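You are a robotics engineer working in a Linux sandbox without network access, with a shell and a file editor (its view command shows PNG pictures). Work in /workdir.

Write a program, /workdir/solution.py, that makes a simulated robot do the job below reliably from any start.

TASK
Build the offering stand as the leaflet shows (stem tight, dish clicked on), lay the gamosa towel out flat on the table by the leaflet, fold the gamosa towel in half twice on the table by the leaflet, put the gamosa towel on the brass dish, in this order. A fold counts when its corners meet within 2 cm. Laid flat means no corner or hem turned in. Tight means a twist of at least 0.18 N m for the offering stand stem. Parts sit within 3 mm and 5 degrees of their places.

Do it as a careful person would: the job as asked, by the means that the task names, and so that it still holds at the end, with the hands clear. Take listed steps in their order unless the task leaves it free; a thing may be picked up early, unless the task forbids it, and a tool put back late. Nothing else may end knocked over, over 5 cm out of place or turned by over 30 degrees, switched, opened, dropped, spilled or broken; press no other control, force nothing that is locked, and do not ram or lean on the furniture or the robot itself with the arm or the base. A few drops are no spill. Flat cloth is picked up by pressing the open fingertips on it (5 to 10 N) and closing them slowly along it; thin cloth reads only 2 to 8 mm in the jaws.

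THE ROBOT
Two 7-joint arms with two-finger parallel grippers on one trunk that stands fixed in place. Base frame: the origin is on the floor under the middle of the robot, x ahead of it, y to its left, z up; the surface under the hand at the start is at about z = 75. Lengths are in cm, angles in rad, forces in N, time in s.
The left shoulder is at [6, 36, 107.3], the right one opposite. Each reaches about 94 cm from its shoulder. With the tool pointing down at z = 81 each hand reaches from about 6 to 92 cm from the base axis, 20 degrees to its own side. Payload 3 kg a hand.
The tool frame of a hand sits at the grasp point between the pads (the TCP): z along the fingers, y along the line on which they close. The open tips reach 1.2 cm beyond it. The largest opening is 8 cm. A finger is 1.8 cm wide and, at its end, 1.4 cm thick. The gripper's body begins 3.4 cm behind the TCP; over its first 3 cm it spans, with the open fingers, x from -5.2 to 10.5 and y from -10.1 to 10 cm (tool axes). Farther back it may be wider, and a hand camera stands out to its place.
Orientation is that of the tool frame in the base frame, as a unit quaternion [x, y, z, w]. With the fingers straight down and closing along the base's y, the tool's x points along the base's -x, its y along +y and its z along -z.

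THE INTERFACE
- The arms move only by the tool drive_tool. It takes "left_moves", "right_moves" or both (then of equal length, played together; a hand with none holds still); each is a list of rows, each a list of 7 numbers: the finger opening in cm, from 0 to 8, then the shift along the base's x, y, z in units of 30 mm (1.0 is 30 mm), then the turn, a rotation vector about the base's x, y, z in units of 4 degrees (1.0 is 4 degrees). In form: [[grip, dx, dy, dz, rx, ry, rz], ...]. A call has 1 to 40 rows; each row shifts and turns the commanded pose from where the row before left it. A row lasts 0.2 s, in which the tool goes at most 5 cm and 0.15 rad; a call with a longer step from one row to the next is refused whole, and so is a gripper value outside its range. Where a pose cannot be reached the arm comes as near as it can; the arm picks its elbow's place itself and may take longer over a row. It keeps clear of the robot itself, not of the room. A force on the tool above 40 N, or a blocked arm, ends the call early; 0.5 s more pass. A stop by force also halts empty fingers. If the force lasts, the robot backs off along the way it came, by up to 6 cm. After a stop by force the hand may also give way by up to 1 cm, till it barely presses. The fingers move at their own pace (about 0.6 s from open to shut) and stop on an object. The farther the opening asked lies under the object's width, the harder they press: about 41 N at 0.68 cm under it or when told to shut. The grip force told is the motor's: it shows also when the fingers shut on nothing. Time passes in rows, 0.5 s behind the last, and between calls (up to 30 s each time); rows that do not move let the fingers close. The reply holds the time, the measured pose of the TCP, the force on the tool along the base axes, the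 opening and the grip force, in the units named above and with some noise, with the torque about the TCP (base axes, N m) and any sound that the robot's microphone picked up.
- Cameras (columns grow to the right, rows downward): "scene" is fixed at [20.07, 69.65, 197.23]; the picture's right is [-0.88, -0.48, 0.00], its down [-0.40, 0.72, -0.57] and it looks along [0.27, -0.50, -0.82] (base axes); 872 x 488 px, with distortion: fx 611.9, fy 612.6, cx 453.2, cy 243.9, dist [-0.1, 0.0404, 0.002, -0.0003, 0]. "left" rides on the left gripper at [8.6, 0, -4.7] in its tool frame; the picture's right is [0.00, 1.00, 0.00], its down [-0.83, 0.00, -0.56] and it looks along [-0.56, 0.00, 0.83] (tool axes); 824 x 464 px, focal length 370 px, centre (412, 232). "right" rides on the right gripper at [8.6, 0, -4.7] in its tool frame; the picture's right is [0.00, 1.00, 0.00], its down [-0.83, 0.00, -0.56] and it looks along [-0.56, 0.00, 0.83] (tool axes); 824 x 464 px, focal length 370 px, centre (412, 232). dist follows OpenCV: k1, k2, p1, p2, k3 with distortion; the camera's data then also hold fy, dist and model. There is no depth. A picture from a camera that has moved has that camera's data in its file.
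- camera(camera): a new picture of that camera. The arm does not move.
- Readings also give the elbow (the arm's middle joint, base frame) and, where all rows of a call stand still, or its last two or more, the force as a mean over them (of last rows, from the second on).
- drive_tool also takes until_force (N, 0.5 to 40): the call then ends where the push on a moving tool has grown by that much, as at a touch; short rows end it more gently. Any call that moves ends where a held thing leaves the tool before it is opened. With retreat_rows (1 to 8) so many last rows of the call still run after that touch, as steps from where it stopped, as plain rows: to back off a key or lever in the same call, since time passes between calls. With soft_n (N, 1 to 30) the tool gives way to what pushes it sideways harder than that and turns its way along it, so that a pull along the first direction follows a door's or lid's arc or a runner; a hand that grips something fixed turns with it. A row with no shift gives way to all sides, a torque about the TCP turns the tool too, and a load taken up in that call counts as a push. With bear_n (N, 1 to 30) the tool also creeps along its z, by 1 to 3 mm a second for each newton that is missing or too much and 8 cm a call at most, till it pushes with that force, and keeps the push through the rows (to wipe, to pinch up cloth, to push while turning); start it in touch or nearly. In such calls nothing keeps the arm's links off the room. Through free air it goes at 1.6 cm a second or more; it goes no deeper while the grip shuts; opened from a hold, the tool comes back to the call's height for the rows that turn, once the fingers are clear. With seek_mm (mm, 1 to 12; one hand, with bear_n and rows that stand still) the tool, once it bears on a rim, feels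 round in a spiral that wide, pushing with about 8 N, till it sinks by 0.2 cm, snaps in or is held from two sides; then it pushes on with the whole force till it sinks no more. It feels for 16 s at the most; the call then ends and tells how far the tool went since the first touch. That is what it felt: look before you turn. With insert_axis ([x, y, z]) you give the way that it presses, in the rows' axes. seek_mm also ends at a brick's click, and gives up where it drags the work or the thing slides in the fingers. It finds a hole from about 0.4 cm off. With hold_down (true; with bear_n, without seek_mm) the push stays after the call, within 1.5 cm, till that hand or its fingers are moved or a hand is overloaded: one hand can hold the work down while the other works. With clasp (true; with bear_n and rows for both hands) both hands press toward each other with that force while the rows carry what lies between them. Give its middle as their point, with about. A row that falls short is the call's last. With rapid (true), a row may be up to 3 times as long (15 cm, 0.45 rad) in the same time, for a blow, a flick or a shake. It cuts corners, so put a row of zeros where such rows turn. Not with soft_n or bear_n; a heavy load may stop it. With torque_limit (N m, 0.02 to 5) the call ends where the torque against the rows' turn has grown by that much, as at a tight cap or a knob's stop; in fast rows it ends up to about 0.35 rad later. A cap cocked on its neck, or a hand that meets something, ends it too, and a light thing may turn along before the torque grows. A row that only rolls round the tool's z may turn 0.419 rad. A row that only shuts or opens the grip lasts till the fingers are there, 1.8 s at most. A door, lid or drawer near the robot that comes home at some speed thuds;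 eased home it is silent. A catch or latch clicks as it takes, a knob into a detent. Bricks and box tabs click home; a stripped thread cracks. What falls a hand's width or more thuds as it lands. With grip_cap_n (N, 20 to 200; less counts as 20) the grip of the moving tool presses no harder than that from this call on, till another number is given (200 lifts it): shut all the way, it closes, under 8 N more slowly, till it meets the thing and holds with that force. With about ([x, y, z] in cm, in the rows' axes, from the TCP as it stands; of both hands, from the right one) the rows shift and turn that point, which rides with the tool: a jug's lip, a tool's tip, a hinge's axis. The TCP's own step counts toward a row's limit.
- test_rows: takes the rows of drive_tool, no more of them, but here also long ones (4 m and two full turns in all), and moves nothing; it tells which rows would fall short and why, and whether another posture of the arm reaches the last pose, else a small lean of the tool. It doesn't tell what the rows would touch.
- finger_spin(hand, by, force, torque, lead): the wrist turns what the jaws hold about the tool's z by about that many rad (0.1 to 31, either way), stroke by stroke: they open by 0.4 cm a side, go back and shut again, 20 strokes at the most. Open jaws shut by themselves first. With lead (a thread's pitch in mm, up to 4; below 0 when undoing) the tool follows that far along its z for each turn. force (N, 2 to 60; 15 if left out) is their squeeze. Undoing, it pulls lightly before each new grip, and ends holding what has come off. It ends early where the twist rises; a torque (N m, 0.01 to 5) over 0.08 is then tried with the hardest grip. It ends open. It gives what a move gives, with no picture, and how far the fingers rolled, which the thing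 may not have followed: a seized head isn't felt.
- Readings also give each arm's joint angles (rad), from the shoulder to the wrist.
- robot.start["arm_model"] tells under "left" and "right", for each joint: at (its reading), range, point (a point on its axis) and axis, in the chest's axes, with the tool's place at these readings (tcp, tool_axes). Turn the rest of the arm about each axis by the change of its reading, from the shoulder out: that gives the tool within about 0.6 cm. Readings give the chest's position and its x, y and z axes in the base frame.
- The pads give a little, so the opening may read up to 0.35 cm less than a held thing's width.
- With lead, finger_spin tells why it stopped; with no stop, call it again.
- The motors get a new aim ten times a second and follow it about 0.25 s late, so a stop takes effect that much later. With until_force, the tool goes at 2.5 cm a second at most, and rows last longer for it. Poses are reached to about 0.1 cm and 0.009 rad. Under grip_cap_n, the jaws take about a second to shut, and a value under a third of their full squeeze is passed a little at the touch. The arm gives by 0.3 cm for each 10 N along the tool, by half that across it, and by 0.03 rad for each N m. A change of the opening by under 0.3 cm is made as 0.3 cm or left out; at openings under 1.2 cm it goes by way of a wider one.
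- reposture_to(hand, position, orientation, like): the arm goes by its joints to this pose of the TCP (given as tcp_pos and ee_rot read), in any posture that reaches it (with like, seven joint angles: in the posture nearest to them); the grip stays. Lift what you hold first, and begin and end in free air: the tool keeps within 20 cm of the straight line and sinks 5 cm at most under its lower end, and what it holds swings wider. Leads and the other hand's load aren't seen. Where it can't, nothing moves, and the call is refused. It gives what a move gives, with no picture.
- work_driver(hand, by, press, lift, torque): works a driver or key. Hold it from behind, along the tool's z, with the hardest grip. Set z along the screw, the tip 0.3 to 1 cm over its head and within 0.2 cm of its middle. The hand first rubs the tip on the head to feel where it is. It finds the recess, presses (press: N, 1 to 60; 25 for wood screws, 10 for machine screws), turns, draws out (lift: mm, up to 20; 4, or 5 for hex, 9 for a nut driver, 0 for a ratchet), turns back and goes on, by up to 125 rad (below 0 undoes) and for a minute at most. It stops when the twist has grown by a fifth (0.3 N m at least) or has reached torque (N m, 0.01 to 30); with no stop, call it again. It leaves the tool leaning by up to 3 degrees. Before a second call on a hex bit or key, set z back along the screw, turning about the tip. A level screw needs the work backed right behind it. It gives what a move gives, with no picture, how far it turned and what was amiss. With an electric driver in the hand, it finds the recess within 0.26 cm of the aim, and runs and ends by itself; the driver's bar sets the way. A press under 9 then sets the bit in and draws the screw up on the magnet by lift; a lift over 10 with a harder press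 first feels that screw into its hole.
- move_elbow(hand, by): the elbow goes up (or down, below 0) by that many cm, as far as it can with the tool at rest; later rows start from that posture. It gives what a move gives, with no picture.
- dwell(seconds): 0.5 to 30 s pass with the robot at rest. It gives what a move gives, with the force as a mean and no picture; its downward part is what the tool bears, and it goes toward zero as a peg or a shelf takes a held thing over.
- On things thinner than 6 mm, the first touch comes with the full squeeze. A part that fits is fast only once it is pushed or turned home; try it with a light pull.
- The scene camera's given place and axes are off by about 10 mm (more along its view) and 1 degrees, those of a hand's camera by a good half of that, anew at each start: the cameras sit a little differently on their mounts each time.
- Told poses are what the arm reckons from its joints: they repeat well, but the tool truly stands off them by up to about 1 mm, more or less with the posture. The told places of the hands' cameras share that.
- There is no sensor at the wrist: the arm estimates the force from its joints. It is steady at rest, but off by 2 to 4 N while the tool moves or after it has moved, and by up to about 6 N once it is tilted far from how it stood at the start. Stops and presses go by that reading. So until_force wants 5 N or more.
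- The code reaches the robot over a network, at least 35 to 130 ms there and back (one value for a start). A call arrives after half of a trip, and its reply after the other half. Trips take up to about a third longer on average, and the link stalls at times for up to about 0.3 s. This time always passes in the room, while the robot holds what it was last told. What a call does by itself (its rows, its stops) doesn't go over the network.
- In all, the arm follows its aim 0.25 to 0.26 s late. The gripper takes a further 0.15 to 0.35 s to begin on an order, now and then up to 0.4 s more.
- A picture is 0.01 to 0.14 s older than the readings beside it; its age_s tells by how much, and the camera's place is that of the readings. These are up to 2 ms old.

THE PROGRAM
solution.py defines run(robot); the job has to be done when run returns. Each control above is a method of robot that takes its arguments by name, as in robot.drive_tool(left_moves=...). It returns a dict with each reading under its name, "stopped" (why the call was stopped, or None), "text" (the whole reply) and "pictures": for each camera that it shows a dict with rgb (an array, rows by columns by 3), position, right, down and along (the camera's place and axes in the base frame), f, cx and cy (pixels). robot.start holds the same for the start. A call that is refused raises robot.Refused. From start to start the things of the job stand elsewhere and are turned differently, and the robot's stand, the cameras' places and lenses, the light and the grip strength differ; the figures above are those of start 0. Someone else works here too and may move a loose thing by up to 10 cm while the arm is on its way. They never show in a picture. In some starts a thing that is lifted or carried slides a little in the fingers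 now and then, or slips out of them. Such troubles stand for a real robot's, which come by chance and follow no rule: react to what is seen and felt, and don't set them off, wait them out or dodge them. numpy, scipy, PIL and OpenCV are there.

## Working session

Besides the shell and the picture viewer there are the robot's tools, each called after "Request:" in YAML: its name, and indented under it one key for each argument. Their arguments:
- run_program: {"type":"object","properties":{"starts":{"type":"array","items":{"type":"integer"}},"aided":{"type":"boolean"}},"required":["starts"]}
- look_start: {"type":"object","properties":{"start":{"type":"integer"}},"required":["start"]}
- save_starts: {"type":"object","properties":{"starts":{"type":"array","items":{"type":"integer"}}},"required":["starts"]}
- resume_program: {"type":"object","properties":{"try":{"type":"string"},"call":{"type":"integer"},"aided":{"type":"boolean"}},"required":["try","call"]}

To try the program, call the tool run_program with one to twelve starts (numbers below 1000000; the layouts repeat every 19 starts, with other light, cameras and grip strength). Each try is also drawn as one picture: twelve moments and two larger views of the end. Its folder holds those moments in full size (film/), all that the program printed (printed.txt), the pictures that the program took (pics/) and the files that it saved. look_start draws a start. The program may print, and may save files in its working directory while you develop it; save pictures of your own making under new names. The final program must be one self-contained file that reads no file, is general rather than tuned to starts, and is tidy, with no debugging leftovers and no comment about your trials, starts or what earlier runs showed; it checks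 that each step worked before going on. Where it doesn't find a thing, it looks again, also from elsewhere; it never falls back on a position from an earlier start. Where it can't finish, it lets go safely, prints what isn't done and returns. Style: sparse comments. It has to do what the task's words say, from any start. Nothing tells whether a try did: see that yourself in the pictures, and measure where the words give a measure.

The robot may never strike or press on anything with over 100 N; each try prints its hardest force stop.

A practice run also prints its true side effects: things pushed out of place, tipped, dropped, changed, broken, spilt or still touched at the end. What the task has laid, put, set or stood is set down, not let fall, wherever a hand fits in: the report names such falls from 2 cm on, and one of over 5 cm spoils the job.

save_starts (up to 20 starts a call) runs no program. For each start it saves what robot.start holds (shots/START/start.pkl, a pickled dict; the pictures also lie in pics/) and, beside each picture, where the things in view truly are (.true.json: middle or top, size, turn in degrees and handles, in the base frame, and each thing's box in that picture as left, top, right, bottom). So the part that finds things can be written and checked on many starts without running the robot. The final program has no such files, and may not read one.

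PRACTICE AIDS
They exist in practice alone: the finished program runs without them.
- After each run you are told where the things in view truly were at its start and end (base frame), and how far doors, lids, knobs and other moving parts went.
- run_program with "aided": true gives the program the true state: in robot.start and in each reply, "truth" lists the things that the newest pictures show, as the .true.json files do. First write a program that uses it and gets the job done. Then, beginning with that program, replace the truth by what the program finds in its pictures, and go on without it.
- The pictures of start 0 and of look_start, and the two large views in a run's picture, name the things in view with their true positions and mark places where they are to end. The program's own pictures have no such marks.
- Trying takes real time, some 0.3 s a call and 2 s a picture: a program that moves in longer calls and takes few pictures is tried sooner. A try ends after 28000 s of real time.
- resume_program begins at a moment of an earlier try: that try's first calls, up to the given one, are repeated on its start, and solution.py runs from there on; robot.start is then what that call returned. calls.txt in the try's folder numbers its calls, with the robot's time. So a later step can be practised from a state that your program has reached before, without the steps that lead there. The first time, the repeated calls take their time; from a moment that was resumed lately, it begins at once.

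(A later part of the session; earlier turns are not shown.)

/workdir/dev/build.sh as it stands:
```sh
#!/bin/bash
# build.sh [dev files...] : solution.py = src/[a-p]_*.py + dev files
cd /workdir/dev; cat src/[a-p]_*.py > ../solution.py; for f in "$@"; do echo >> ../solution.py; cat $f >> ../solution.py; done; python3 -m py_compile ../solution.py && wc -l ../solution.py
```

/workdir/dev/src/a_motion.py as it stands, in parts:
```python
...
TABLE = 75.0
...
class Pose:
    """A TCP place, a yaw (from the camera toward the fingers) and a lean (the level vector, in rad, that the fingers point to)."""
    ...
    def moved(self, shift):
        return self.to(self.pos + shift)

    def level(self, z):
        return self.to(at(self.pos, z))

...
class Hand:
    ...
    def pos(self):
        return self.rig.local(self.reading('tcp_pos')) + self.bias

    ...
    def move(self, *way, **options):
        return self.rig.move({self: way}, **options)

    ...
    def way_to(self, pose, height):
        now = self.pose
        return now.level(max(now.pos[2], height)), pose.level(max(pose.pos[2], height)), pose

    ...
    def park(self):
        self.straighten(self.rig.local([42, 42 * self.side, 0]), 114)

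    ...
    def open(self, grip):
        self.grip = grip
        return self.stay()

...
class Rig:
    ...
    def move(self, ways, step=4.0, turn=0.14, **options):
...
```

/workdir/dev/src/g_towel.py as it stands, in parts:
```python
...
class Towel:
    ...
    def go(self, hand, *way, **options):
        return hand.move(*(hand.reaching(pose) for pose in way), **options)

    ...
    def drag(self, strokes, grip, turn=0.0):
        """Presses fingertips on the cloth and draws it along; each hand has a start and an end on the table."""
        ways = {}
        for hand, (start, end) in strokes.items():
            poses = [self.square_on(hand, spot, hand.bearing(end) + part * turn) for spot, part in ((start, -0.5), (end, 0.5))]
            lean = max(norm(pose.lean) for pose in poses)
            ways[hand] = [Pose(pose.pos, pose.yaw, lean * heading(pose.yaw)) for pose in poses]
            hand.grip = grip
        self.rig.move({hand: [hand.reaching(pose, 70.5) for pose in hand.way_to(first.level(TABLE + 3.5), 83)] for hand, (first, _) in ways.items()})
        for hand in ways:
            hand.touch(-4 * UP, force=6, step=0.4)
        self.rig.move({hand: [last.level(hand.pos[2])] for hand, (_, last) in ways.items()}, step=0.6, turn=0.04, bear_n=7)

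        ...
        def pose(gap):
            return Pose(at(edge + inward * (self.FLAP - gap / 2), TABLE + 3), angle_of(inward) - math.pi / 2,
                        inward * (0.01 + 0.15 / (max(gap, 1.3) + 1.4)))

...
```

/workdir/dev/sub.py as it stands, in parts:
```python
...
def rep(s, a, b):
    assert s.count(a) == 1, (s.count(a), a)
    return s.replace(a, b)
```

```bash
cd /workdir/dev; cat src/b_view.py src/f_cloth.py src/h_run.py
```

```text
class View:
    """A hand camera's picture, with its pose corrected for how the camera sits on its mount."""

    def __init__(self, picture, hand):
        self.raw = np.ascontiguousarray(picture['rgb'], np.uint8)
        self.told_eye = hand.rig.local(picture['position']) + hand.bias
        self.told_axes = hand.rig.axes.T @ np.array([picture[key] for key in ('right', 'down', 'along')], float).T
        self.focal, self.centre = picture['f'], np.array([picture['cx'], picture['cy']]) - 0.5
        self.remount(hand.mount)
        self.rebalance(hand.balance)

    def remount(self, mount):
        self.eye = self.told_eye + self.told_axes @ mount[:3]
        self.axes = self.told_axes @ turned(mount[3:])

    def rebalance(self, balance):
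        self.rgb = cv2.GaussianBlur(np.minimum(self.raw * balance, 255).astype(np.float32), (0, 0), 0.6)

    def pixels(self, points):
        local = (np.asarray(points, float) - self.eye) @ self.axes
        return local[..., :2] / np.maximum(local[..., 2:], 1e-3) * self.focal + self.centre

    def rays(self, pixels):
        flat = (np.asarray(pixels, float) - self.centre) / self.focal
        rays = np.concatenate([flat, np.ones_like(flat[..., :1])], -1) @ self.axes.T
        return rays / np.linalg.norm(rays, axis=-1, keepdims=True)

    def clear(self, pixels, floor=FINGER_ROW):
        """Whether pixels lie in the picture and above the band that the fingers travel in."""
        u, v = pixels[..., 0], pixels[..., 1]
        height, width = self.raw.shape[:2]
        return (u > 2) & (u < width - 3) & (v > 2) & (v < min(floor, height - 3))

    def colours(self, pixels):
        pixels = pixels.astype(np.float32)
        colours = cv2.remap(self.rgb, pixels.reshape(len(pixels), -1, 2), None, cv2.INTER_LINEAR, borderMode=cv2.BORDER_REPLICATE)
        return colours.reshape(pixels.shape[:-1] + (3,))

    def sample(self, points, floor=FINGER_ROW):
        pixels = self.pixels(points)
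        return self.colours(pixels), self.clear(pixels, floor)


def steepest_rise(profile):
    rise = np.maximum(np.diff(profile), 0)
    first = max(rise.argmax() - 2, 0)
    weights = rise[first:first + 5] + 1e-6
    return first + 0.5 + weights @ np.arange(len(weights)) / weights.sum()


def find_pads(views):
    """The outer tip corners of the two open pads in the picture, and the colour of the grey fingers beside them."""
    stack = np.array([view.raw for view in views])
    colour, brightest = stack.mean(0), cv2.GaussianBlur(stack.max((0, 3)).astype(np.float32), (0, 0), 0.8)
    grey = colour.max(2)
    dark = (brightest < 1.5 * np.percentile(brightest[340:], 6) + 12).astype(np.uint8)
    dark[:280] = 0
    count, labels, stats, middles = cv2.connectedComponentsWithStats(cv2.morphologyEx(dark, cv2.MORPH_OPEN, np.ones((9, 9))))
    corners, greys = [], []
    for side in (-1, 1):
        pad = max(range(1, count), key=lambda i: stats[i, 4] * ((middles[i, 0] - views[0].centre[0]) * side > 0))
        rows, columns = np.nonzero(labels == pad)
        top = int(np.percentile(rows, 2))
        lines = np.arange(top + 8, min(top + 38, rows.max()))
        rough = [side * (side * columns[rows == v]).max() for v in lines]
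        edge = np.polyfit(lines, [u + side * (steepest_rise(grey[v, u + side * np.arange(-5, 7)]) - 5)
                                  for u, v in zip(rough, lines)], 1)
        tip = np.median([top + 4 - steepest_rise(grey[top + 4 - np.arange(14), int(np.polyval(edge, top)) - side * i])
                         for i in range(10, 28)])
        corners.append([np.polyval(edge, tip), tip])
        greys += [colour[v, u + side * 9] for u, v in zip(rough, lines)]
    return np.array(corners), np.median(greys, 0)


def match_features(views):
    sift = cv2.SIFT_create(2500, contrastThreshold=0.02)
    features, pairs = [], []
    for view in views:
        points, looks = sift.detectAndCompute(cv2.cvtColor(view.raw[:FINGER_ROW], cv2.COLOR_RGB2GRAY), None)
        features.append((view, np.array([point.pt for point in points]) - 0.25, looks))
    for (a, pixels_a, looks_a), (b, pixels_b, looks_b) in itertools.combinations(features, 2):
        good = [(best.queryIdx, best.trainIdx) for best, second in cv2.BFMatcher().knnMatch(looks_a, looks_b, k=2)
                if best.distance < 0.8 * second.distance]
        if good and norm(a.told_eye - b.told_eye) > 2:
            first, second = np.array(good).T
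            pairs.append((a, b, pixels_a[first], pixels_b[second]))
    return pairs


def calibrate(hand, views):
    """Finds the camera's white balance and its offset on its mount, with the hand still at the last view.

    The offset puts the pads where they are seen and makes the sight lines of matching features meet.
    """
    corners, grey = find_pads(views)
    pads = hand.pos + (PAD_CORNER * [[1, -1, 1], [1, 1, 1]]) @ hand.rot.T
    pairs = match_features(views)

    def misses(mount):
        for view in views:
            view.remount(mount)
        out = []
        for a, b, pixels_a, pixels_b in pairs:
            base, ray_a, ray_b = unit(b.eye - a.eye), a.rays(pixels_a), b.rays(pixels_b)
            plane_a, plane_b = np.cross(base, ray_a), np.cross(base, ray_b)
            out.append((plane_a * ray_b).sum(1) * a.focal / np.sqrt((plane_a ** 2 + plane_b ** 2).sum(1)))
        return np.concatenate(out)

    def costs(mount):
        seen = misses(mount)[keep] / noise
        return np.concatenate([np.arcsinh(seen) * math.sqrt(60 / max(len(seen), 60)),
                               (views[-1].pixels(pads) - corners).ravel() / 0.7, mount / usual])

    mount, usual = np.zeros(6), np.array([0.5, 0.5, 1.0, 0.01, 0.01, 0.01])
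    for gate, noise in ((0, 1.0), (12, 2.0), (4, 0.8), (1.5, 0.4)):
        keep = abs(misses(mount)) < gate
        mount = least_squares(costs, mount, x_scale=usual).x
    hand.mount, hand.balance = mount, grey.max() / grey
    for view in views:
        view.remount(hand.mount)
        view.rebalance(hand.balance)


def chroma(colours):
    """Log ratios of green to red and of blue to green, and the log brightness."""
    logs = np.log(colours + 6)
    return logs[..., 1] - logs[..., 0], logs[..., 2] - logs[..., 1], logs[..., 0]


def find_table(views):
    """The middle of the table's near edge and the table's yaw, from where its wood ends in all views."""
    step = 0.5
    points = grid((-20, -100), (140, 100), step)
    slopes, counts = np.zeros(points.shape, np.float32), np.full(points.shape[:2], 1.5, np.float32)
    for view in views:
        colours, clear = view.sample(at(points, TABLE))
        green, _, light = chroma(colours)
        wood = cv2.GaussianBlur(0.7 * light - 4 * green, (0, 0), 1)
        clear = cv2.erode(clear.astype(np.uint8), np.ones((5, 5)))
        slopes += np.tanh(np.stack(np.gradient(wood), -1) / 0.1) * clear[..., None]
        counts += clear
    slopes /= counts[..., None]

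    def best_at(yaw):
        axes = np.array([heading(yaw), left_of(heading(yaw))])
        places = grid((-10, -110), (130, 110), step) @ axes
        index = ((places - points[0, 0]) / step)[..., ::-1].astype(np.float32)
        ahead, aside = np.moveaxis(cv2.remap(slopes, index, None, cv2.INTER_LINEAR) @ axes.T, -1, 0)
        half, deep = round(HALF_WIDTH / step), round(LEAFLET / step)
        sides = np.roll(cv2.blur(aside, (1, deep)), -deep // 2, 0)
        score = (cv2.blur(ahead, (2 * half, 1)) + 0.5 * (np.roll(sides, half, 1) - np.roll(sides, -half, 1))
                 - 0.3 * np.roll(cv2.blur(ahead, (half, 1)), -deep, 0))
        best = np.unravel_index(score.argmax(), score.shape)
        return float(score[best]), yaw, places[best]

    _, yaw, _ = max(best_at(yaw) for yaw in np.radians(np.arange(-75, 76, 1.5)))
    score, yaw, origin = max(best_at(yaw + extra) for extra in np.radians(np.arange(-1, 1.1, 0.25)))
    return origin, yaw, score


def red(colours):
    """How red each place of a map is against the reddest near it; wood, white and glare give none."""
    excess = np.maximum(colours[..., 0] - colours[..., 1] - 2 * np.maximum(colours[..., 1] - colours[..., 2], 0), 0)
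    return ramp(excess / np.maximum(cv2.dilate(excess, disc(1)), 0.3 * colours[..., 0] + 10), 0.25, 0.65)


def white(colours):
    green, blue, _ = chroma(colours)
    return ramp(green, -0.06, -0.02) * ramp(blue, -0.2, -0.12)


def disc(width):
    return cv2.getStructuringElement(cv2.MORPH_ELLIPSE, (2 * round(width / 2 / Sheet.STEP) + 1,) * 2)


class Corner:
    """A corner of the towel: its tip, and the directions of the red long hem and of the white end from there."""
    DIAMOND = np.array([4.3, 4.1])
    PRINT = [(grid(low, high, 0.2).reshape(-1, 2), is_red) for low, high, is_red in (
        ((0.3, 0.3), (1.7, 1.1), True), ((2.0, 0.3), (4.0, 1.1), True), ((1.6, 1.8), (1.6, 3.6), True),
        ((-0.9, 0.2), (-0.3, 1.4), False), ((0.2, -0.9), (3.6, -0.3), False), ((0.3, 1.9), (0.9, 3.5), False),
        ((2.3, 1.9), (3.1, 2.9), False))]

    def __init__(self, tip, hem, end, score=1.0, curled=False):
        self.tip, self.hem, self.end, self.score, self.curled = tip, hem, end, score, curled
        self.inward = unit(hem + end)
        self.side = 1 if end @ left_of(hem) > 0 else -1

    def middle(self, size):
        return self.tip + size @ [self.hem, self.end] / 2


class Sheet:
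    """The towel from above: a map of its red print, and the outline of all cloth that hangs together with it."""
    STEP = 0.125

    def __init__(self, view, low=(-2, -14), high=(LEAFLET - 0.5, HALF_WIDTH + 2), z=TABLE + 0.1):
        self.points = grid(low, high, self.STEP)
        colours, self.seen = view.sample(at(self.points, z))
        self.red = (red(colours) * self.seen).astype(np.float32)
        pale = white(colours) * self.seen
        pale *= (self.points[..., 0] > 0.8) | (colours[..., 1] > 0.8 * np.percentile(colours[..., 1] * pale, 98))
        cloth = (cv2.GaussianBlur(pale.astype(np.float32), (0, 0), 1) > 0.5) | (self.red > 0.5)
        cloth = cv2.morphologyEx(cv2.morphologyEx(cloth.astype(np.uint8), cv2.MORPH_CLOSE, disc(0.8)), cv2.MORPH_OPEN, disc(0.5))
        _, labels = cv2.connectedComponents(cloth)
        amounts = np.bincount(labels.ravel(), (self.red * cloth).ravel()) * self.STEP ** 2
        self.mask = binary_fill_holes((labels == amounts.argmax()) & (amounts.max() > 2))
        self.cloth = self.points[self.mask]
        dot, gap, frame = (self.filtered([(np.vstack([radius * around(24) for radius in radii]), True)])
                           for radii in ((0.1, 0.25), (0.7,), (1.15, 1.25)))
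        self.diamonds = np.minimum(dot, frame) - gap

    def filtered(self, pattern):
        half = round(4.5 / self.STEP)
        kernel = np.zeros((2 * half + 1,) * 2, np.float32)
        for spots, is_red in pattern:
            np.add.at(kernel, tuple(np.round(spots / self.STEP).astype(int).T + half), (1 if is_red else -1) / len(spots))
        return cv2.filter2D(self.red, -1, kernel, borderType=cv2.BORDER_CONSTANT)

    def amount(self, layer, points):
        index = ((points - self.points[0, 0]) / self.STEP)[..., ::-1].astype(np.float32)
        return cv2.remap(layer.astype(np.float32), index.reshape(-1, index.shape[-2], 2), None, cv2.INTER_LINEAR).reshape(index.shape[:-1])

    def refine_corner(self, tip, angle, turn):
        best = None
        for reach, twist in ((0.3, 8), (0.1, 3)):
            options = grid((-2,) * 4, (2,) * 4, 1).reshape(-1, 4) * [reach / 2, reach / 2, rad(twist) / 2, rad(twist)]
            options += [*tip, angle, angle + turn * math.pi / 2] if best is None else best
            axes = heading(options[:, 2:])
            scores = np.prod([abs(self.amount(self.red, options[:, None, :2] + spots @ axes).mean(1) - (not is_red))
                              for spots, is_red in Corner.PRINT], 0) - 0.1 * abs((axes[:, 0] * axes[:, 1]).sum(1))
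            best = options[scores.argmax()]
        axes = heading(best[2:])
        diamond = self.amount(self.diamonds, best[:2] + grid((3.6, 3.3), (5.2, 5.1), 0.1).reshape(-1, 2) @ axes).max()
        return Corner(best[:2], *axes, float(scores.max() * (0.5 + 0.5 * ramp(diamond, 0.2, 0.5))))

    def corners(self, least=0.6):
        """The corners that the print shows, the clearest first."""
        shapes = list(itertools.product(np.radians(np.arange(0, 360, 10)), (1, -1)))
        scores = np.array([self.filtered([(spots @ [heading(angle), turn * left_of(heading(angle))], is_red) for spots, is_red in Corner.PRINT])
                           for angle, turn in shapes])
        best, which = scores.max(0), scores.argmax(0)
        peaks = np.argwhere((best == cv2.dilate(best, disc(1))) & (best > 1.7) & (cv2.erode(self.seen.astype(np.uint8), disc(3), borderValue=0) > 0))
        found = [self.refine_corner(self.points[i, j], *shapes[which[i, j]]) for i, j in peaks]
        found = sorted((corner for corner in found if corner.score > least), key=lambda corner: -corner.score)
        return [corner for i, corner in enumerate(found) if all(norm(corner.tip - other.tip) > 2 for other in found[:i])]

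    def diamond_places(self):
        marks = cv2.GaussianBlur(self.diamonds, (0, 0), 1)
        return self.points[(marks == cv2.dilate(marks, disc(3))) & (marks > 0.25)]

    def curled_corners(self, goal, side):
        """Corners whose tips may stand up, told by a diamond beside a hem that runs roughly toward a goal."""
        found = []
        for diamond, extra in itertools.product(self.diamond_places(), np.radians(np.arange(-40, 41, 3))):
            hem = heading(angle_of(goal - diamond) + extra)
            axes = np.array([hem, side * left_of(hem)])
            tip = diamond - Corner.DIAMOND @ axes
            band, beside = (self.amount(self.red, tip + grid((4, low), (10, low + 0.6), 0.2) @ axes).mean() for low in (0.4, -1.1))
            found.append(Corner(tip, *axes, band - beside, curled=True))
        return sorted((corner for corner in found if corner.score > 0.85), key=lambda corner: -corner.score)

    def hem_corners(self, ahead):
        """The corners of the long hem from which the towel runs ahead, told by their diamonds whatever the tips do."""
        pairs = [(a, b) for a, b in itertools.permutations(self.diamond_places(), 2) if a[1] - b[1] > 27 and norm(a - b) < 35]
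        if not pairs:
            return []
        a, b = min(pairs, key=lambda pair: sum(pair) @ ahead)
        end = left_of(unit(b - a)) * np.sign(left_of(b - a) @ ahead)
        return [Corner(diamond - Corner.DIAMOND @ [hem, end], hem, end, curled=True) for diamond, hem in ((a, unit(b - a)), (b, unit(a - b)))
                if norm(self.edge(diamond, -end) - diamond) < 6]

    def again(self, corner):
        """A known corner as this picture shows it."""
        axes = np.array([corner.hem, corner.end])
        seen = self.corners(0.6 if corner.curled else 0.25) + self.curled_corners(corner.tip + 40 * corner.hem, corner.side)
        for other in seen + [Corner(diamond - Corner.DIAMOND @ axes, *axes, curled=True) for diamond in self.diamond_places()]:
            if other.side == corner.side and norm(other.tip - corner.tip) < 3.5:
                return other
        raise Trouble('the corner was lost from sight')

    def edge(self, point, direction):
        """Where the cloth ends on the line from a point in a direction."""
        offsets = self.cloth - point
        offsets = offsets[abs(offsets @ left_of(direction)) < 1]
        if not len(offsets):
            raise Trouble('the edge of the towel was not found')
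        return point + direction * np.percentile(offsets @ direction, 99.5)

    def hem_middle(self, tips, inward):
        """The middle of a long hem, halfway between the inner red bands."""
        bands = []
        for tip, other in (tips, tips[::-1]):
            line = tip + 2.8 * inward + np.outer(np.arange(5.9, 8.5, 0.05), unit(other - tip))
            weights = self.amount(self.red, line)
            if not 0.12 < weights.mean() < 0.5:
                raise Trouble('a band of the print is not where it should be')
            bands.append(weights @ line / weights.sum())
        return self.edge(np.mean(bands, 0), -inward)

    def tip(self, direction):
        """The outermost point of the cloth in a direction."""
        if not len(self.cloth):
            raise Trouble('the towel was not found')
        return self.cloth[np.argsort(self.cloth @ direction)[-3:]].mean(0)

    def top_corner(self, toward):
        """The corner of a folded towel's top layer, told by the row of diamonds that runs from it roughly toward a direction."""
        pairs = [(a, b) for a, b in itertools.permutations(self.diamond_places(), 2) if abs(norm(b - a) - 4.5) < 0.7 and (b - a) @ toward > 0]
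        if not pairs:
            raise Trouble('the top layer does not lie flat')
        first, second = min(pairs, key=lambda pair: pair[0] @ toward)
        end = unit(sum(b - a for a, b in pairs if unit(b - a) @ unit(second - first) > 0.95))
        return Corner(first - Corner.DIAMOND @ [left_of(end), end], left_of(end), end)

    def stack(self, hem, end):
        """At a stack of corners: the tip of their common outline, and that of the top layer, told by its first diamond."""
        axes = np.array([hem, end])
        hems = self.points[self.mask & (self.red > 0.5)] @ axes.T
        if not len(hems):
            raise Trouble('the towel was not found')
        outer = np.percentile(hems[(hems < hems[hems.sum(1).argmin()] + 2.5).all(1)], 3, axis=0) @ axes
        spots = grid((3, 2.3), (7.5, 6.5), 0.1).reshape(-1, 2)
        marks = self.amount(self.diamonds, outer + spots @ axes)
        if marks.max() < 0.3:
            raise Trouble('the top corner does not lie flat')
        return outer, outer + np.maximum(spots[marks.argmax()] - Corner.DIAMOND, 0) @ axes


def run(robot):
    rig = Rig(robot)
    try:
        views = persist('find the table', lambda: survey(rig), lambda: [hand.park() for hand in rig.hands], 3)
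        stand = Stand(rig)
        stand.build(views)
        rig.right.park()
        Towel(rig, stand.dish.place).serve()
    except (Stuck, Trouble) as step:
        print(f'Not done: {step}, and what follows it.')
    for hand in rig.hands:
        with suppress(Trouble):
            hand.open(8)
            hand.park()
```

```bash
cd /workdir/dev; for f in x_hook.py x_tow.py x_full.py x_dry.py x_dry1.py x_lay.py sub.py; do echo "#### $f"; cat $f; done
```

```text
#### x_hook.py
import re, pickle as _pk, time as _tm
np.set_printoptions(precision=2, suppress=True, linewidth=200)
T0 = _tm.time(); SPENT = {}; CAP = [56]; LOG = []; TRUTH = {}; _look = Hand.look; _call = Rig.call; CALLS = [0]
def _c(self, control, **kw):
    CALLS[0] += 1
    if _tm.time() - T0 > CAP[0] * 60: print('CAP'); raise SystemExit
    t0 = _tm.time(); r = _call(self, control, **kw); e = SPENT.setdefault(control, [0, 0]); e[0] += 1; e[1] += _tm.time() - t0
    if r.get('truth'):
        for t in r['truth']:
            if 'centre' in t or t['name'] not in TRUTH: TRUTH[t['name']] = t
    return r
Rig.call = _c
def true(rig, name, key='centre'):
    return rig.local([t for n, t in TRUTH.items() if n.endswith(name)][0][key])
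def _l(self):
    v = _look(self); rig = self.rig
    import inspect
    tr = {n: {k: (rig.local(x) if k in ('centre', 'own_corners') else x) for k, x in t.items()} for n, t in TRUTH.items()}
    LOG.append(dict(call=CALLS[0], hand=self.name, png=cv2.imencode('.png', v.raw)[1], view={k: x for k, x in v.__dict__.items() if k not in ('raw', 'rgb')}, pos=self.pos, rot=self.rot, grip=self.grip, truth=tr,
                    by=[f.function for f in inspect.stack()[1:4]], frame=(rig.origin, rig.axes)))
    return v
Hand.look = _l
def dump(rig):
    out = []
    for e in LOG:
        v = e['view']; h = getattr(rig, e['hand'])
        out.append(dict(e, balance=h.balance, mount=h.mount))
    _pk.dump(out, open('log.pkl', 'wb'))
VERB = [1]
def watch(owner, name, show):
    f = getattr(owner, name) if not isinstance(owner, dict) else owner[name]
    def g(*a, **k):
        r = f(*a, **k)
        if VERB[0]:
            s = show(r, *a, **k)
            if s: print(s, end=' ')
        return r
    owner.__setitem__(name, g) if isinstance(owner, dict) else setattr(owner, name, g)
_drive = Rig.drive
def _d(self, rows, **o):
    try: return _drive(self, rows, **o)
    except Trouble as t:
        print('\n  !call', CALLS[0], t, [(h.name[0], h.pos.round(1).tolist(), h.gap) for h in rows], re.findall(r'[^\n]*out of reach[^\n]*', self.state['text'])); raise
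Rig.drive = _d
RIG = []
#### x_tow.py
def corners_true(rig):
    return true(rig, 'towel', 'own_corners')
def tw(rig, tag=''):
    rig.call('camera', camera='scene')
    if 'gamosa towel' not in TRUTH: return
    t = TRUTH['gamosa towel']; k = corners_true(rig)
    d = np.linalg.norm(k[:, None] - k[None], axis=2); d2 = np.linalg.norm(k[:, None, :2] - k[None, :, :2], axis=2)
    x = ' SPREAD %.1f/%.1f' % (d2.max(), d.max()) if d.max() < 9 else ' PAIRS %.1f %.1f' % tuple(np.sort(d[np.triu_indices(4, 1)])[:2]) if np.sort(d[np.triu_indices(4, 1)])[1] < 5 else ''
    print('\n W%d' % CALLS[0], _tm.strftime('%M'), tag, str(k.round(1).tolist()).replace(', ', ',').replace('],[', ' ').strip('[]'), t['lies_open'], t['top_z'], x, end=' '); return k
watch(Sheet, 'corners', lambda r, *a: '<' + ' '.join('%.1f,%.1f%s%.1f' % (*c.tip, '?RL'[c.side], c.score) for c in r) + '>')
watch(Sheet, 'stack', lambda r, *a: 'out%.1f,%.1f top%.1f,%.1f' % (*r[0], *r[1]))
for name in ('lay', 'smooth', 'fold_across', 'draw_out', 'push_out', 'offer', 'drop_off'):
    watch(Towel, name, lambda r, t, *a, name=name: tw(t.rig, name) is None and '')
watch(Towel, 'pinch', lambda r, t, hs: 'p' + '/'.join('%.2f' % h.gap for h in hs))
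watch(Sheet, 'top_corner', lambda r, *a: 'tc%.1f,%.1f@%.0f:%.1f' % (*r.tip, math.degrees(angle_of(r.hem)), r.score))
watch(Towel, 'clamp', lambda r, t, *a: 'c%.2f' % t.right.gap)
_chk = Towel.check
def _check(self, tips, what):
    print('chk%.1f' % max(norm(a - b) for a, b in itertools.combinations(tips, 2)), end=' ')
    if 'second' in what: tw(self.rig, 'packet')
    return _chk(self, tips, what)
Towel.check = _check
watch(Sheet, 'curled_corners', lambda r, *a: r and 'curl%.1f,%.1f:%.1f' % (*r[0].tip, r[0].score))
def _held(r, t, *a):
    t.rig.call('camera', camera='scene'); k = corners_true(t.rig); p = t.right.pos + TIP * t.right.rot[:, 2]
    return 'l%.2f A%s D%s' % (t.left.gap, *(((k[i] - p) @ t.right.rot)[::2].round(1) for i in np.argsort(np.linalg.norm(k - p, axis=1))[:2]))
watch(Towel, 'scoop', _held)
watch(Towel, 'turn_out', lambda *a: 'TO')
#### x_full.py
RIG = []
_run = run; _R = Rig.__init__
def _ri(self, robot): _R(self, robot); RIG[:] = [self]
Rig.__init__ = _ri
def spent(): return 'real %d cpu %d %s robot %d' % (_tm.time() - T0, _tm.process_time(), ' '.join('%s %d/%ds' % (k[:6], *v) for k, v in SPENT.items()), RIG[0].state.get('clock', 0))
watch(Stand, 'build', lambda r, s, *a: 'STATE %d %s %s' % (CALLS[0], {'dish': s.dish.place.round(2).tolist()}, spent()))
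def run(robot):
    try: _run(robot)
    except SystemExit: pass
    finally: dump(RIG[0]); print('\nEND', spent())
#### x_dry.py
import re, inspect
np.set_printoptions(precision=1, suppress=True)
def P(v): return '(%s)' % ','.join('%.0f' % x for x in v)
def run(robot):
    rig = Rig(robot); survey(rig); L, R = rig.hands
    t = Towel(rig, np.array([22.5, -29])); print(rig.origin[:2].round(), end=' ')
    R.park(); p = L.reaching(Pose((14, 26, 84), L.easy_yaw(np.array([14, 26])))); L.move(p.level(95)); t.pinch({L: p})
    t.go(L, p.level(105), Pose((-6, 47, 105), p.yaw), Pose((-7, 47, 85), p.yaw)); L.open(8); L.park()
    R.grip = 0; p = R.reaching(Pose((22, -10, 76), R.easy_yaw(np.array([22, -10]))))
    R.move(p.level(95), p.level(81)); R.touch(-6 * UP); R.move(R.pose.moved([-2, -21, 0]), step=2, bear_n=10); R.park()
    el = lambda: ' '.join(h.name[0] + P(rig.local(h.reading('elbow'))) for h in rig.hands)
    def by(): return '/'.join([f.function for f in inspect.stack()[2:9] if f.function not in ('move', 'go', 'together', 'drive', '<listcomp>', 'mv', 'run', '<lambda>', 'test')][:2])
    _drive = Rig.drive; _move = Rig.move
    def drive(self, rows, **o):
        o.pop('bear_n', None)
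        try: return _drive(self, rows, **o)
        except Trouble as e:
            print('\n !', by(), [h.name[0] + P(h.pos) for h in rows], re.findall(r'(left|right)[^\n]*\(row \d+: (?:the arm would )?([^\n]*?) cm', self.state['text']) or e, el(), end=' ')
            return {'stopped': 'x'}
    def mv(self, ways, step=4, turn=0.14, **o):
        worst = 99
        for h, path in self.paths(ways, 2, .1).items():
            for pose in path:
                q = hand_points(pose, 8); q = np.vstack([q, pose.pos - 20 * pose.rot[:, 2] + at(6 * around(8), 0) @ pose.rot.T])
                worst = min(worst, np.maximum(np.linalg.norm(q[:, :2] - t.dish, axis=1) - 16.3, q[:, 2] - 93.6).min())
        if worst < 2.5: print('\n dish %.1f' % worst, by(), end=' ')
        return _move(self, ways, max(step, 3), max(turn, .12), **o)
    Rig.drive = drive; Rig.move = mv
    def touch(h, shift, **k):
        if shift[2] < -2: h.move(h.pose.level(TABLE + TIP + .5))
    Hand.touch = touch; Hand.look = lambda h: None; Hand.gap = 0.5
    Towel.check = Towel.pair = lambda *a: None; Towel.tauten = lambda *a: 37
    _call = Rig.call; Rig.call = lambda s, c, **k: None if c == 'dwell' else _call(s, c, **k)
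    class Fake:
        cloth = grid((13, 3), (19, 35), .25).reshape(-1, 2); mask = None
        def __init__(s, *a): pass
        def again(s, c): return c
        def amount(s, *a): return np.ones(1)
        def hem_middle(s, tips, inward): return np.mean(tips, 0)
        def edge(s, p, d): return p + 3 * d
        def stack(s, *a): return np.array([4.2, .5]), np.array([4.5, 1.])
    globals()['Sheet'] = Fake
    C = lambda x, y, a, s=-1: Corner(np.array([x, y]), heading(rad(a)), heading(rad(a + 90 * s)))
    def folded(self, hand, middle, size, level=TABLE):
        gaze(hand, middle - [2, 3], level - TABLE + 17 + 0.7 * size[1]); return seq.pop(0)(), Fake()
    Towel.folded = folded
    FP = []; _fp = Towel.free_pointing
    Towel.free_pointing = lambda *a: FP.append(math.degrees(_fp(*a))) or rad(FP[-1])
    def margin(hand, shift, both=False, pose=None):
        a = hand.pose; b = pose or a; n = 16
        first = rig.rows(rig.paths({hand: [b]}, 3, .14))[hand] if pose else []
        rows = {hand: first + [rig.row(hand.grip, b, b.moved(unit(shift)))] * n}
        if both: rows[L if hand is R else R] = [[0.] * 7] * len(rows[hand])
        text = rig.call('test_rows', **{h.name + '_moves': r for h, r in rows.items()})['text']
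        m = re.findall(r'\(row (\d+): (?:the arm would meet the )?(.)', text)
        return '%d%s' % (int(m[0][0]) - 1 - len(first), m[0][1]) if m else '>%d' % n
    def elbow(h, d):
        with suppress(Trouble): rig.call('move_elbow', hand=h.name, by=d)
    def test(name, f):
        try: f()
        except Trouble as e: print('\n', name, 'trouble', e, end=' ')
    mx, my = t.middle; tips = [t.middle + v for v in ((-13.1, 20.6), (-13.1, -20.6), (13.1, -20.6), (13.1, 20.6))]
    seq = [lambda: C(mx - 12.8, 5, 90), lambda: C(-4, 5, 90 + FP[-1]), lambda: C(4.2, 0, 92), lambda: C(-3.4 - 1.4 * rad(FP[-1]), 5, 61), lambda: C(t.dish[0] - 2, -41, 105)]
    DRY(locals())
#### x_dry1.py
def DRY(v):
    globals().update({k: x for k, x in v.items() if k not in ('P',)})
    gaze(L, t.middle, 46); t.smooth(tips); gaze(L, t.middle, 46)
    _pinch = Towel.pinch
    def pinch(self, poses):
        L.move(poses[L].level(77)); up = np.array([0, 1., 0]); R.move(poses[R].moved([0, -12, -2]))
        m = lambda: margin(R, up) + '/' + margin(R, up, True)
        print('\nACROSS need 12:', m(), el(), 'leans', [margin(R, up, pose=Pose(R.pos + 2 * UP, 0, (rad(a), 0))) for a in (8, 28, 38)], end=' ')
        elbow(L, 30); print('Lup', m(), el(), end=' '); elbow(R, 30); print('Rup', m(), el(), end=' ')
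        for _ in range(2): elbow(L, -4); print('Ldn', m(), P(rig.local(L.reading('elbow'))), end=' ')
        elbow(L, 30)
        L.move(Pose(L.pos + 2 * UP, 0, L.pose.lean + (rad(14), 0))); print('Lfwd', m(), end=' ')
        L.move(Pose(L.pos, 0, poses[L].lean + (0, rad(-15)))); print('Lside', m(), end=' ')
        L.move(poses[L].moved([0, 10, 5])); raise Trouble('x')
    Towel.pinch = pinch
    with suppress(Trouble): t.fold_across(Fake(), tips)
    Towel.pinch = _pinch; t.withdraw()
    _scoop = Towel.scoop
    def scoop(self, edge, inward):
        hem = at(left_of(inward), 0); a = Pose(at(edge + inward * 1.85, 77) + 8 * hem, angle_of(inward) - math.pi / 2)
        L.grip = 4.5; L.move(a.moved(8 * UP), a)
        m = lambda: margin(L, -hem) + '/' + margin(L, -hem, True)
        ml = lambda: [margin(L, -hem, pose=Pose(a.pos, a.yaw, -hem[:2] * rad(x))) for x in (10, 18)]
        print('\nSCOOP need 8:', m(), el(), 'leans', ml(), end=' ')
        elbow(L, 30); print('Lup', m(), ml(), el(), end=' '); elbow(R, 30); print('Rup', m(), ml(), el(), end=' ')
        _scoop(self, edge, inward)
    Towel.scoop = scoop
    test('along', lambda: t.offer(t.fold_along(np.array([mx, 14]))))
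#### x_lay.py
CAP[0] = 31
def tw(rig, tag=''):
    rig.call('camera', camera='scene'); t = TRUTH['gamosa towel']; k = corners_true(rig)
    print('\n W%d' % CALLS[0], _tm.strftime('%M'), tag, str(k.round(1).tolist()).replace(', ', ',').replace('],[', ' ').strip('[]'), t['lies_open'], t['top_z'], end=' ')
watch(Towel, 'pinch', lambda r, t, hs: 'p' + '/'.join('%.2f' % h.gap for h in hs))
for name in ('lay', 'drop_off'):
    watch(Towel, name, lambda r, t, *a, name=name: tw(t.rig, name) is None and '')
watch(Towel, 'turn_out', lambda r, *a: 'to')
watch(Towel, 'trail', lambda r, *a: 'trail')
watch(Towel, 'let_go', lambda r, t, *a: 'x%.0f/%.0f' % (t.left.pos[0], t.right.pos[0]))
def status(t):
    sheet = Sheet(gaze(t.left, np.array([t.near + 13, 17]), 46)); corners = sheet.corners()
    print('#%d' % (len(LOG) - 1), 'FLAT' if t.flat_tips(sheet, corners) else 'no', end=' ')
    return sheet, corners
def run(robot):
    rig = Rig(robot); h = int(robot.start['pictures']['scene']['rgb'].astype(int).sum())
    try:
        survey(rig); r = rig.right
        t = Towel(rig, np.array([23., -30])); t.TAIL = (3.5, 7.5)[h & 1]; t.SLACK = (0, 1.2)[h >> 1 & 1]; flip = h >> 2 & 1
        print('layout', rig.origin[:2].round(), 'tail', t.TAIL, 'slack', t.SLACK, 'flip first', flip)
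        rig.left.park(); r.grip = 0; p = r.reaching(Pose((22, -10, 76), r.easy_yaw(np.array([22, -10]))))
        r.move(p.level(95), p.level(81)); r.touch(-6 * UP); r.move(r.pose.moved([-6, -19.5, 0]), step=1.5, bear_n=10); r.park()
        laid = 0
        for _ in range(12):
            try:
                sheet, corners = status(t)
                far = sheet.hem_corners((-1, 0))
                if laid and (laid + flip) % 2 == 0 and len(far) == 2:
                    print('FLIP', end=' ')
                    for hand, corner in zip(rig.hands, far): t.pinch_corner(hand, corner)
                    t.lay(rad(-45))
                    sheet, corners = status(t)
                    for hand, corner in zip(rig.hands, sheet.hem_corners((1, 0))):
                        t.stroke(hand, corner); hand.park()
                    tw(rig, 'stroked'); laid += 1
                else:
                    n = len(LOG); t.unfurl(sheet, corners); laid += 1
            except Trouble as e:
                print('TROUBLE', e); t.recover()
    except SystemExit: pass
    finally: dump(rig)
#### sub.py
import re
def sub(name, new, s):
    m=re.search(r'    def %s\(.*?(?=\n    def |\n\n\n|\Z)'%name, s, re.S); assert m, name
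    return s[:m.start()]+new.strip('\n')+'\n'+s[m.end():] if new else s[:m.start()]+s[m.end()+1:]
def rep(s, a, b):
    assert s.count(a) == 1, (s.count(a), a)
    return s.replace(a, b)
```

```bash
cd /workdir/dev; python3 - <<'E'
from sub import *
s=open('x_dry.py').read()
s=rep(s,"""    t.go(L, p.level(105), Pose((-6, 47, 105), p.yaw), Pose((-7, 47, 85), p.yaw)); L.open(8); L.park()
""","""    with suppress(Trouble): t.go(L, p.level(105), Pose((14, 52, 108), p.yaw), Pose((14, 54, 85), p.yaw))
    L.open(8); L.park()
""")
s=rep(s,"""R.move(R.pose.moved([-2, -21, 0]), step=2, bear_n=10); R.park()""","""
    with suppress(Trouble): R.move(R.pose.moved([-6, -19.5, 0]), step=1.5, bear_n=10)
    R.park()""")
open('x_dry.py','w').write(s)
s=open('src/g_towel.py').read()
s=rep(s,"hand.way_to(first.level(TABLE + 3.5), 83)]","hand.way_to(first.level(TABLE + 3.5), max(hand.pos[2], 83))]")
open('src/g_towel.py','w').write(s)
E
grep -n "def way_to" -A3 src/a_motion.py; grep -n "def hand_points" -A16 src/*.py; ./build.sh x_dry.py x_dry1.py
```

```text
184:    def way_to(self, pose, height):
185-        now = self.pose
186-        return now.level(max(now.pos[2], height)), pose.level(max(pose.pos[2], height)), pose
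187-
src/e_stand.py:18:def hand_points(pose, grip):
src/e_stand.py-19-    """Points on the outside of the fingers, the gripper and its camera."""
src/e_stand.py-20-    fingers = [(x, grip / 2 + y, z) for x in (-0.9, 0.9) for y, z in ((0, 1.2), (1.4, 1.2), (1.6, -1), (2.6, -3))]
src/e_stand.py-21-    body = [(x, y, z) for x in (-3.2, 3.2) for y in (0, 5, 10) for z in (-3.4, -9)] + [(-5.2, 0, -5), (7, 2, -3.4), (10.5, 3, -3.4)]
src/e_stand.py-22-    half = np.array(fingers + body)
src/e_stand.py-23-    return pose.pos + np.vstack([half, half * [1, -1, 1]]) @ pose.rot.T
src/e_stand.py-24-
src/e_stand.py-25-
src/e_stand.py-26-class Stand:
src/e_stand.py-27-    """Builds the stand with the right hand: foot, petal ring, silver collar, stem, dish."""
src/e_stand.py-28-    SEAT, ROD_TOP, STEM_TOP, DISH_BASE = 81.4, 85.7, 91.2, 90.05
src/e_stand.py-29-    HANG = rad(40)
src/e_stand.py-30-
src/e_stand.py-31-    def __init__(self, rig):
src/e_stand.py-32-        self.rig, self.hand = rig, rig.right
src/e_stand.py-33-        self.dish = Part('dish', brass, [(16.26, 3.5), (15.41, 3.32), (14.53, 1.5), (9.9, 1.38), (4.92, 1.41)], 13.5)
src/e_stand.py-34-        self.foot = Part('foot', brass, [(7.48, 0.65), (6.75, 1.2)], 7.5)
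1794 ../solution.py
```

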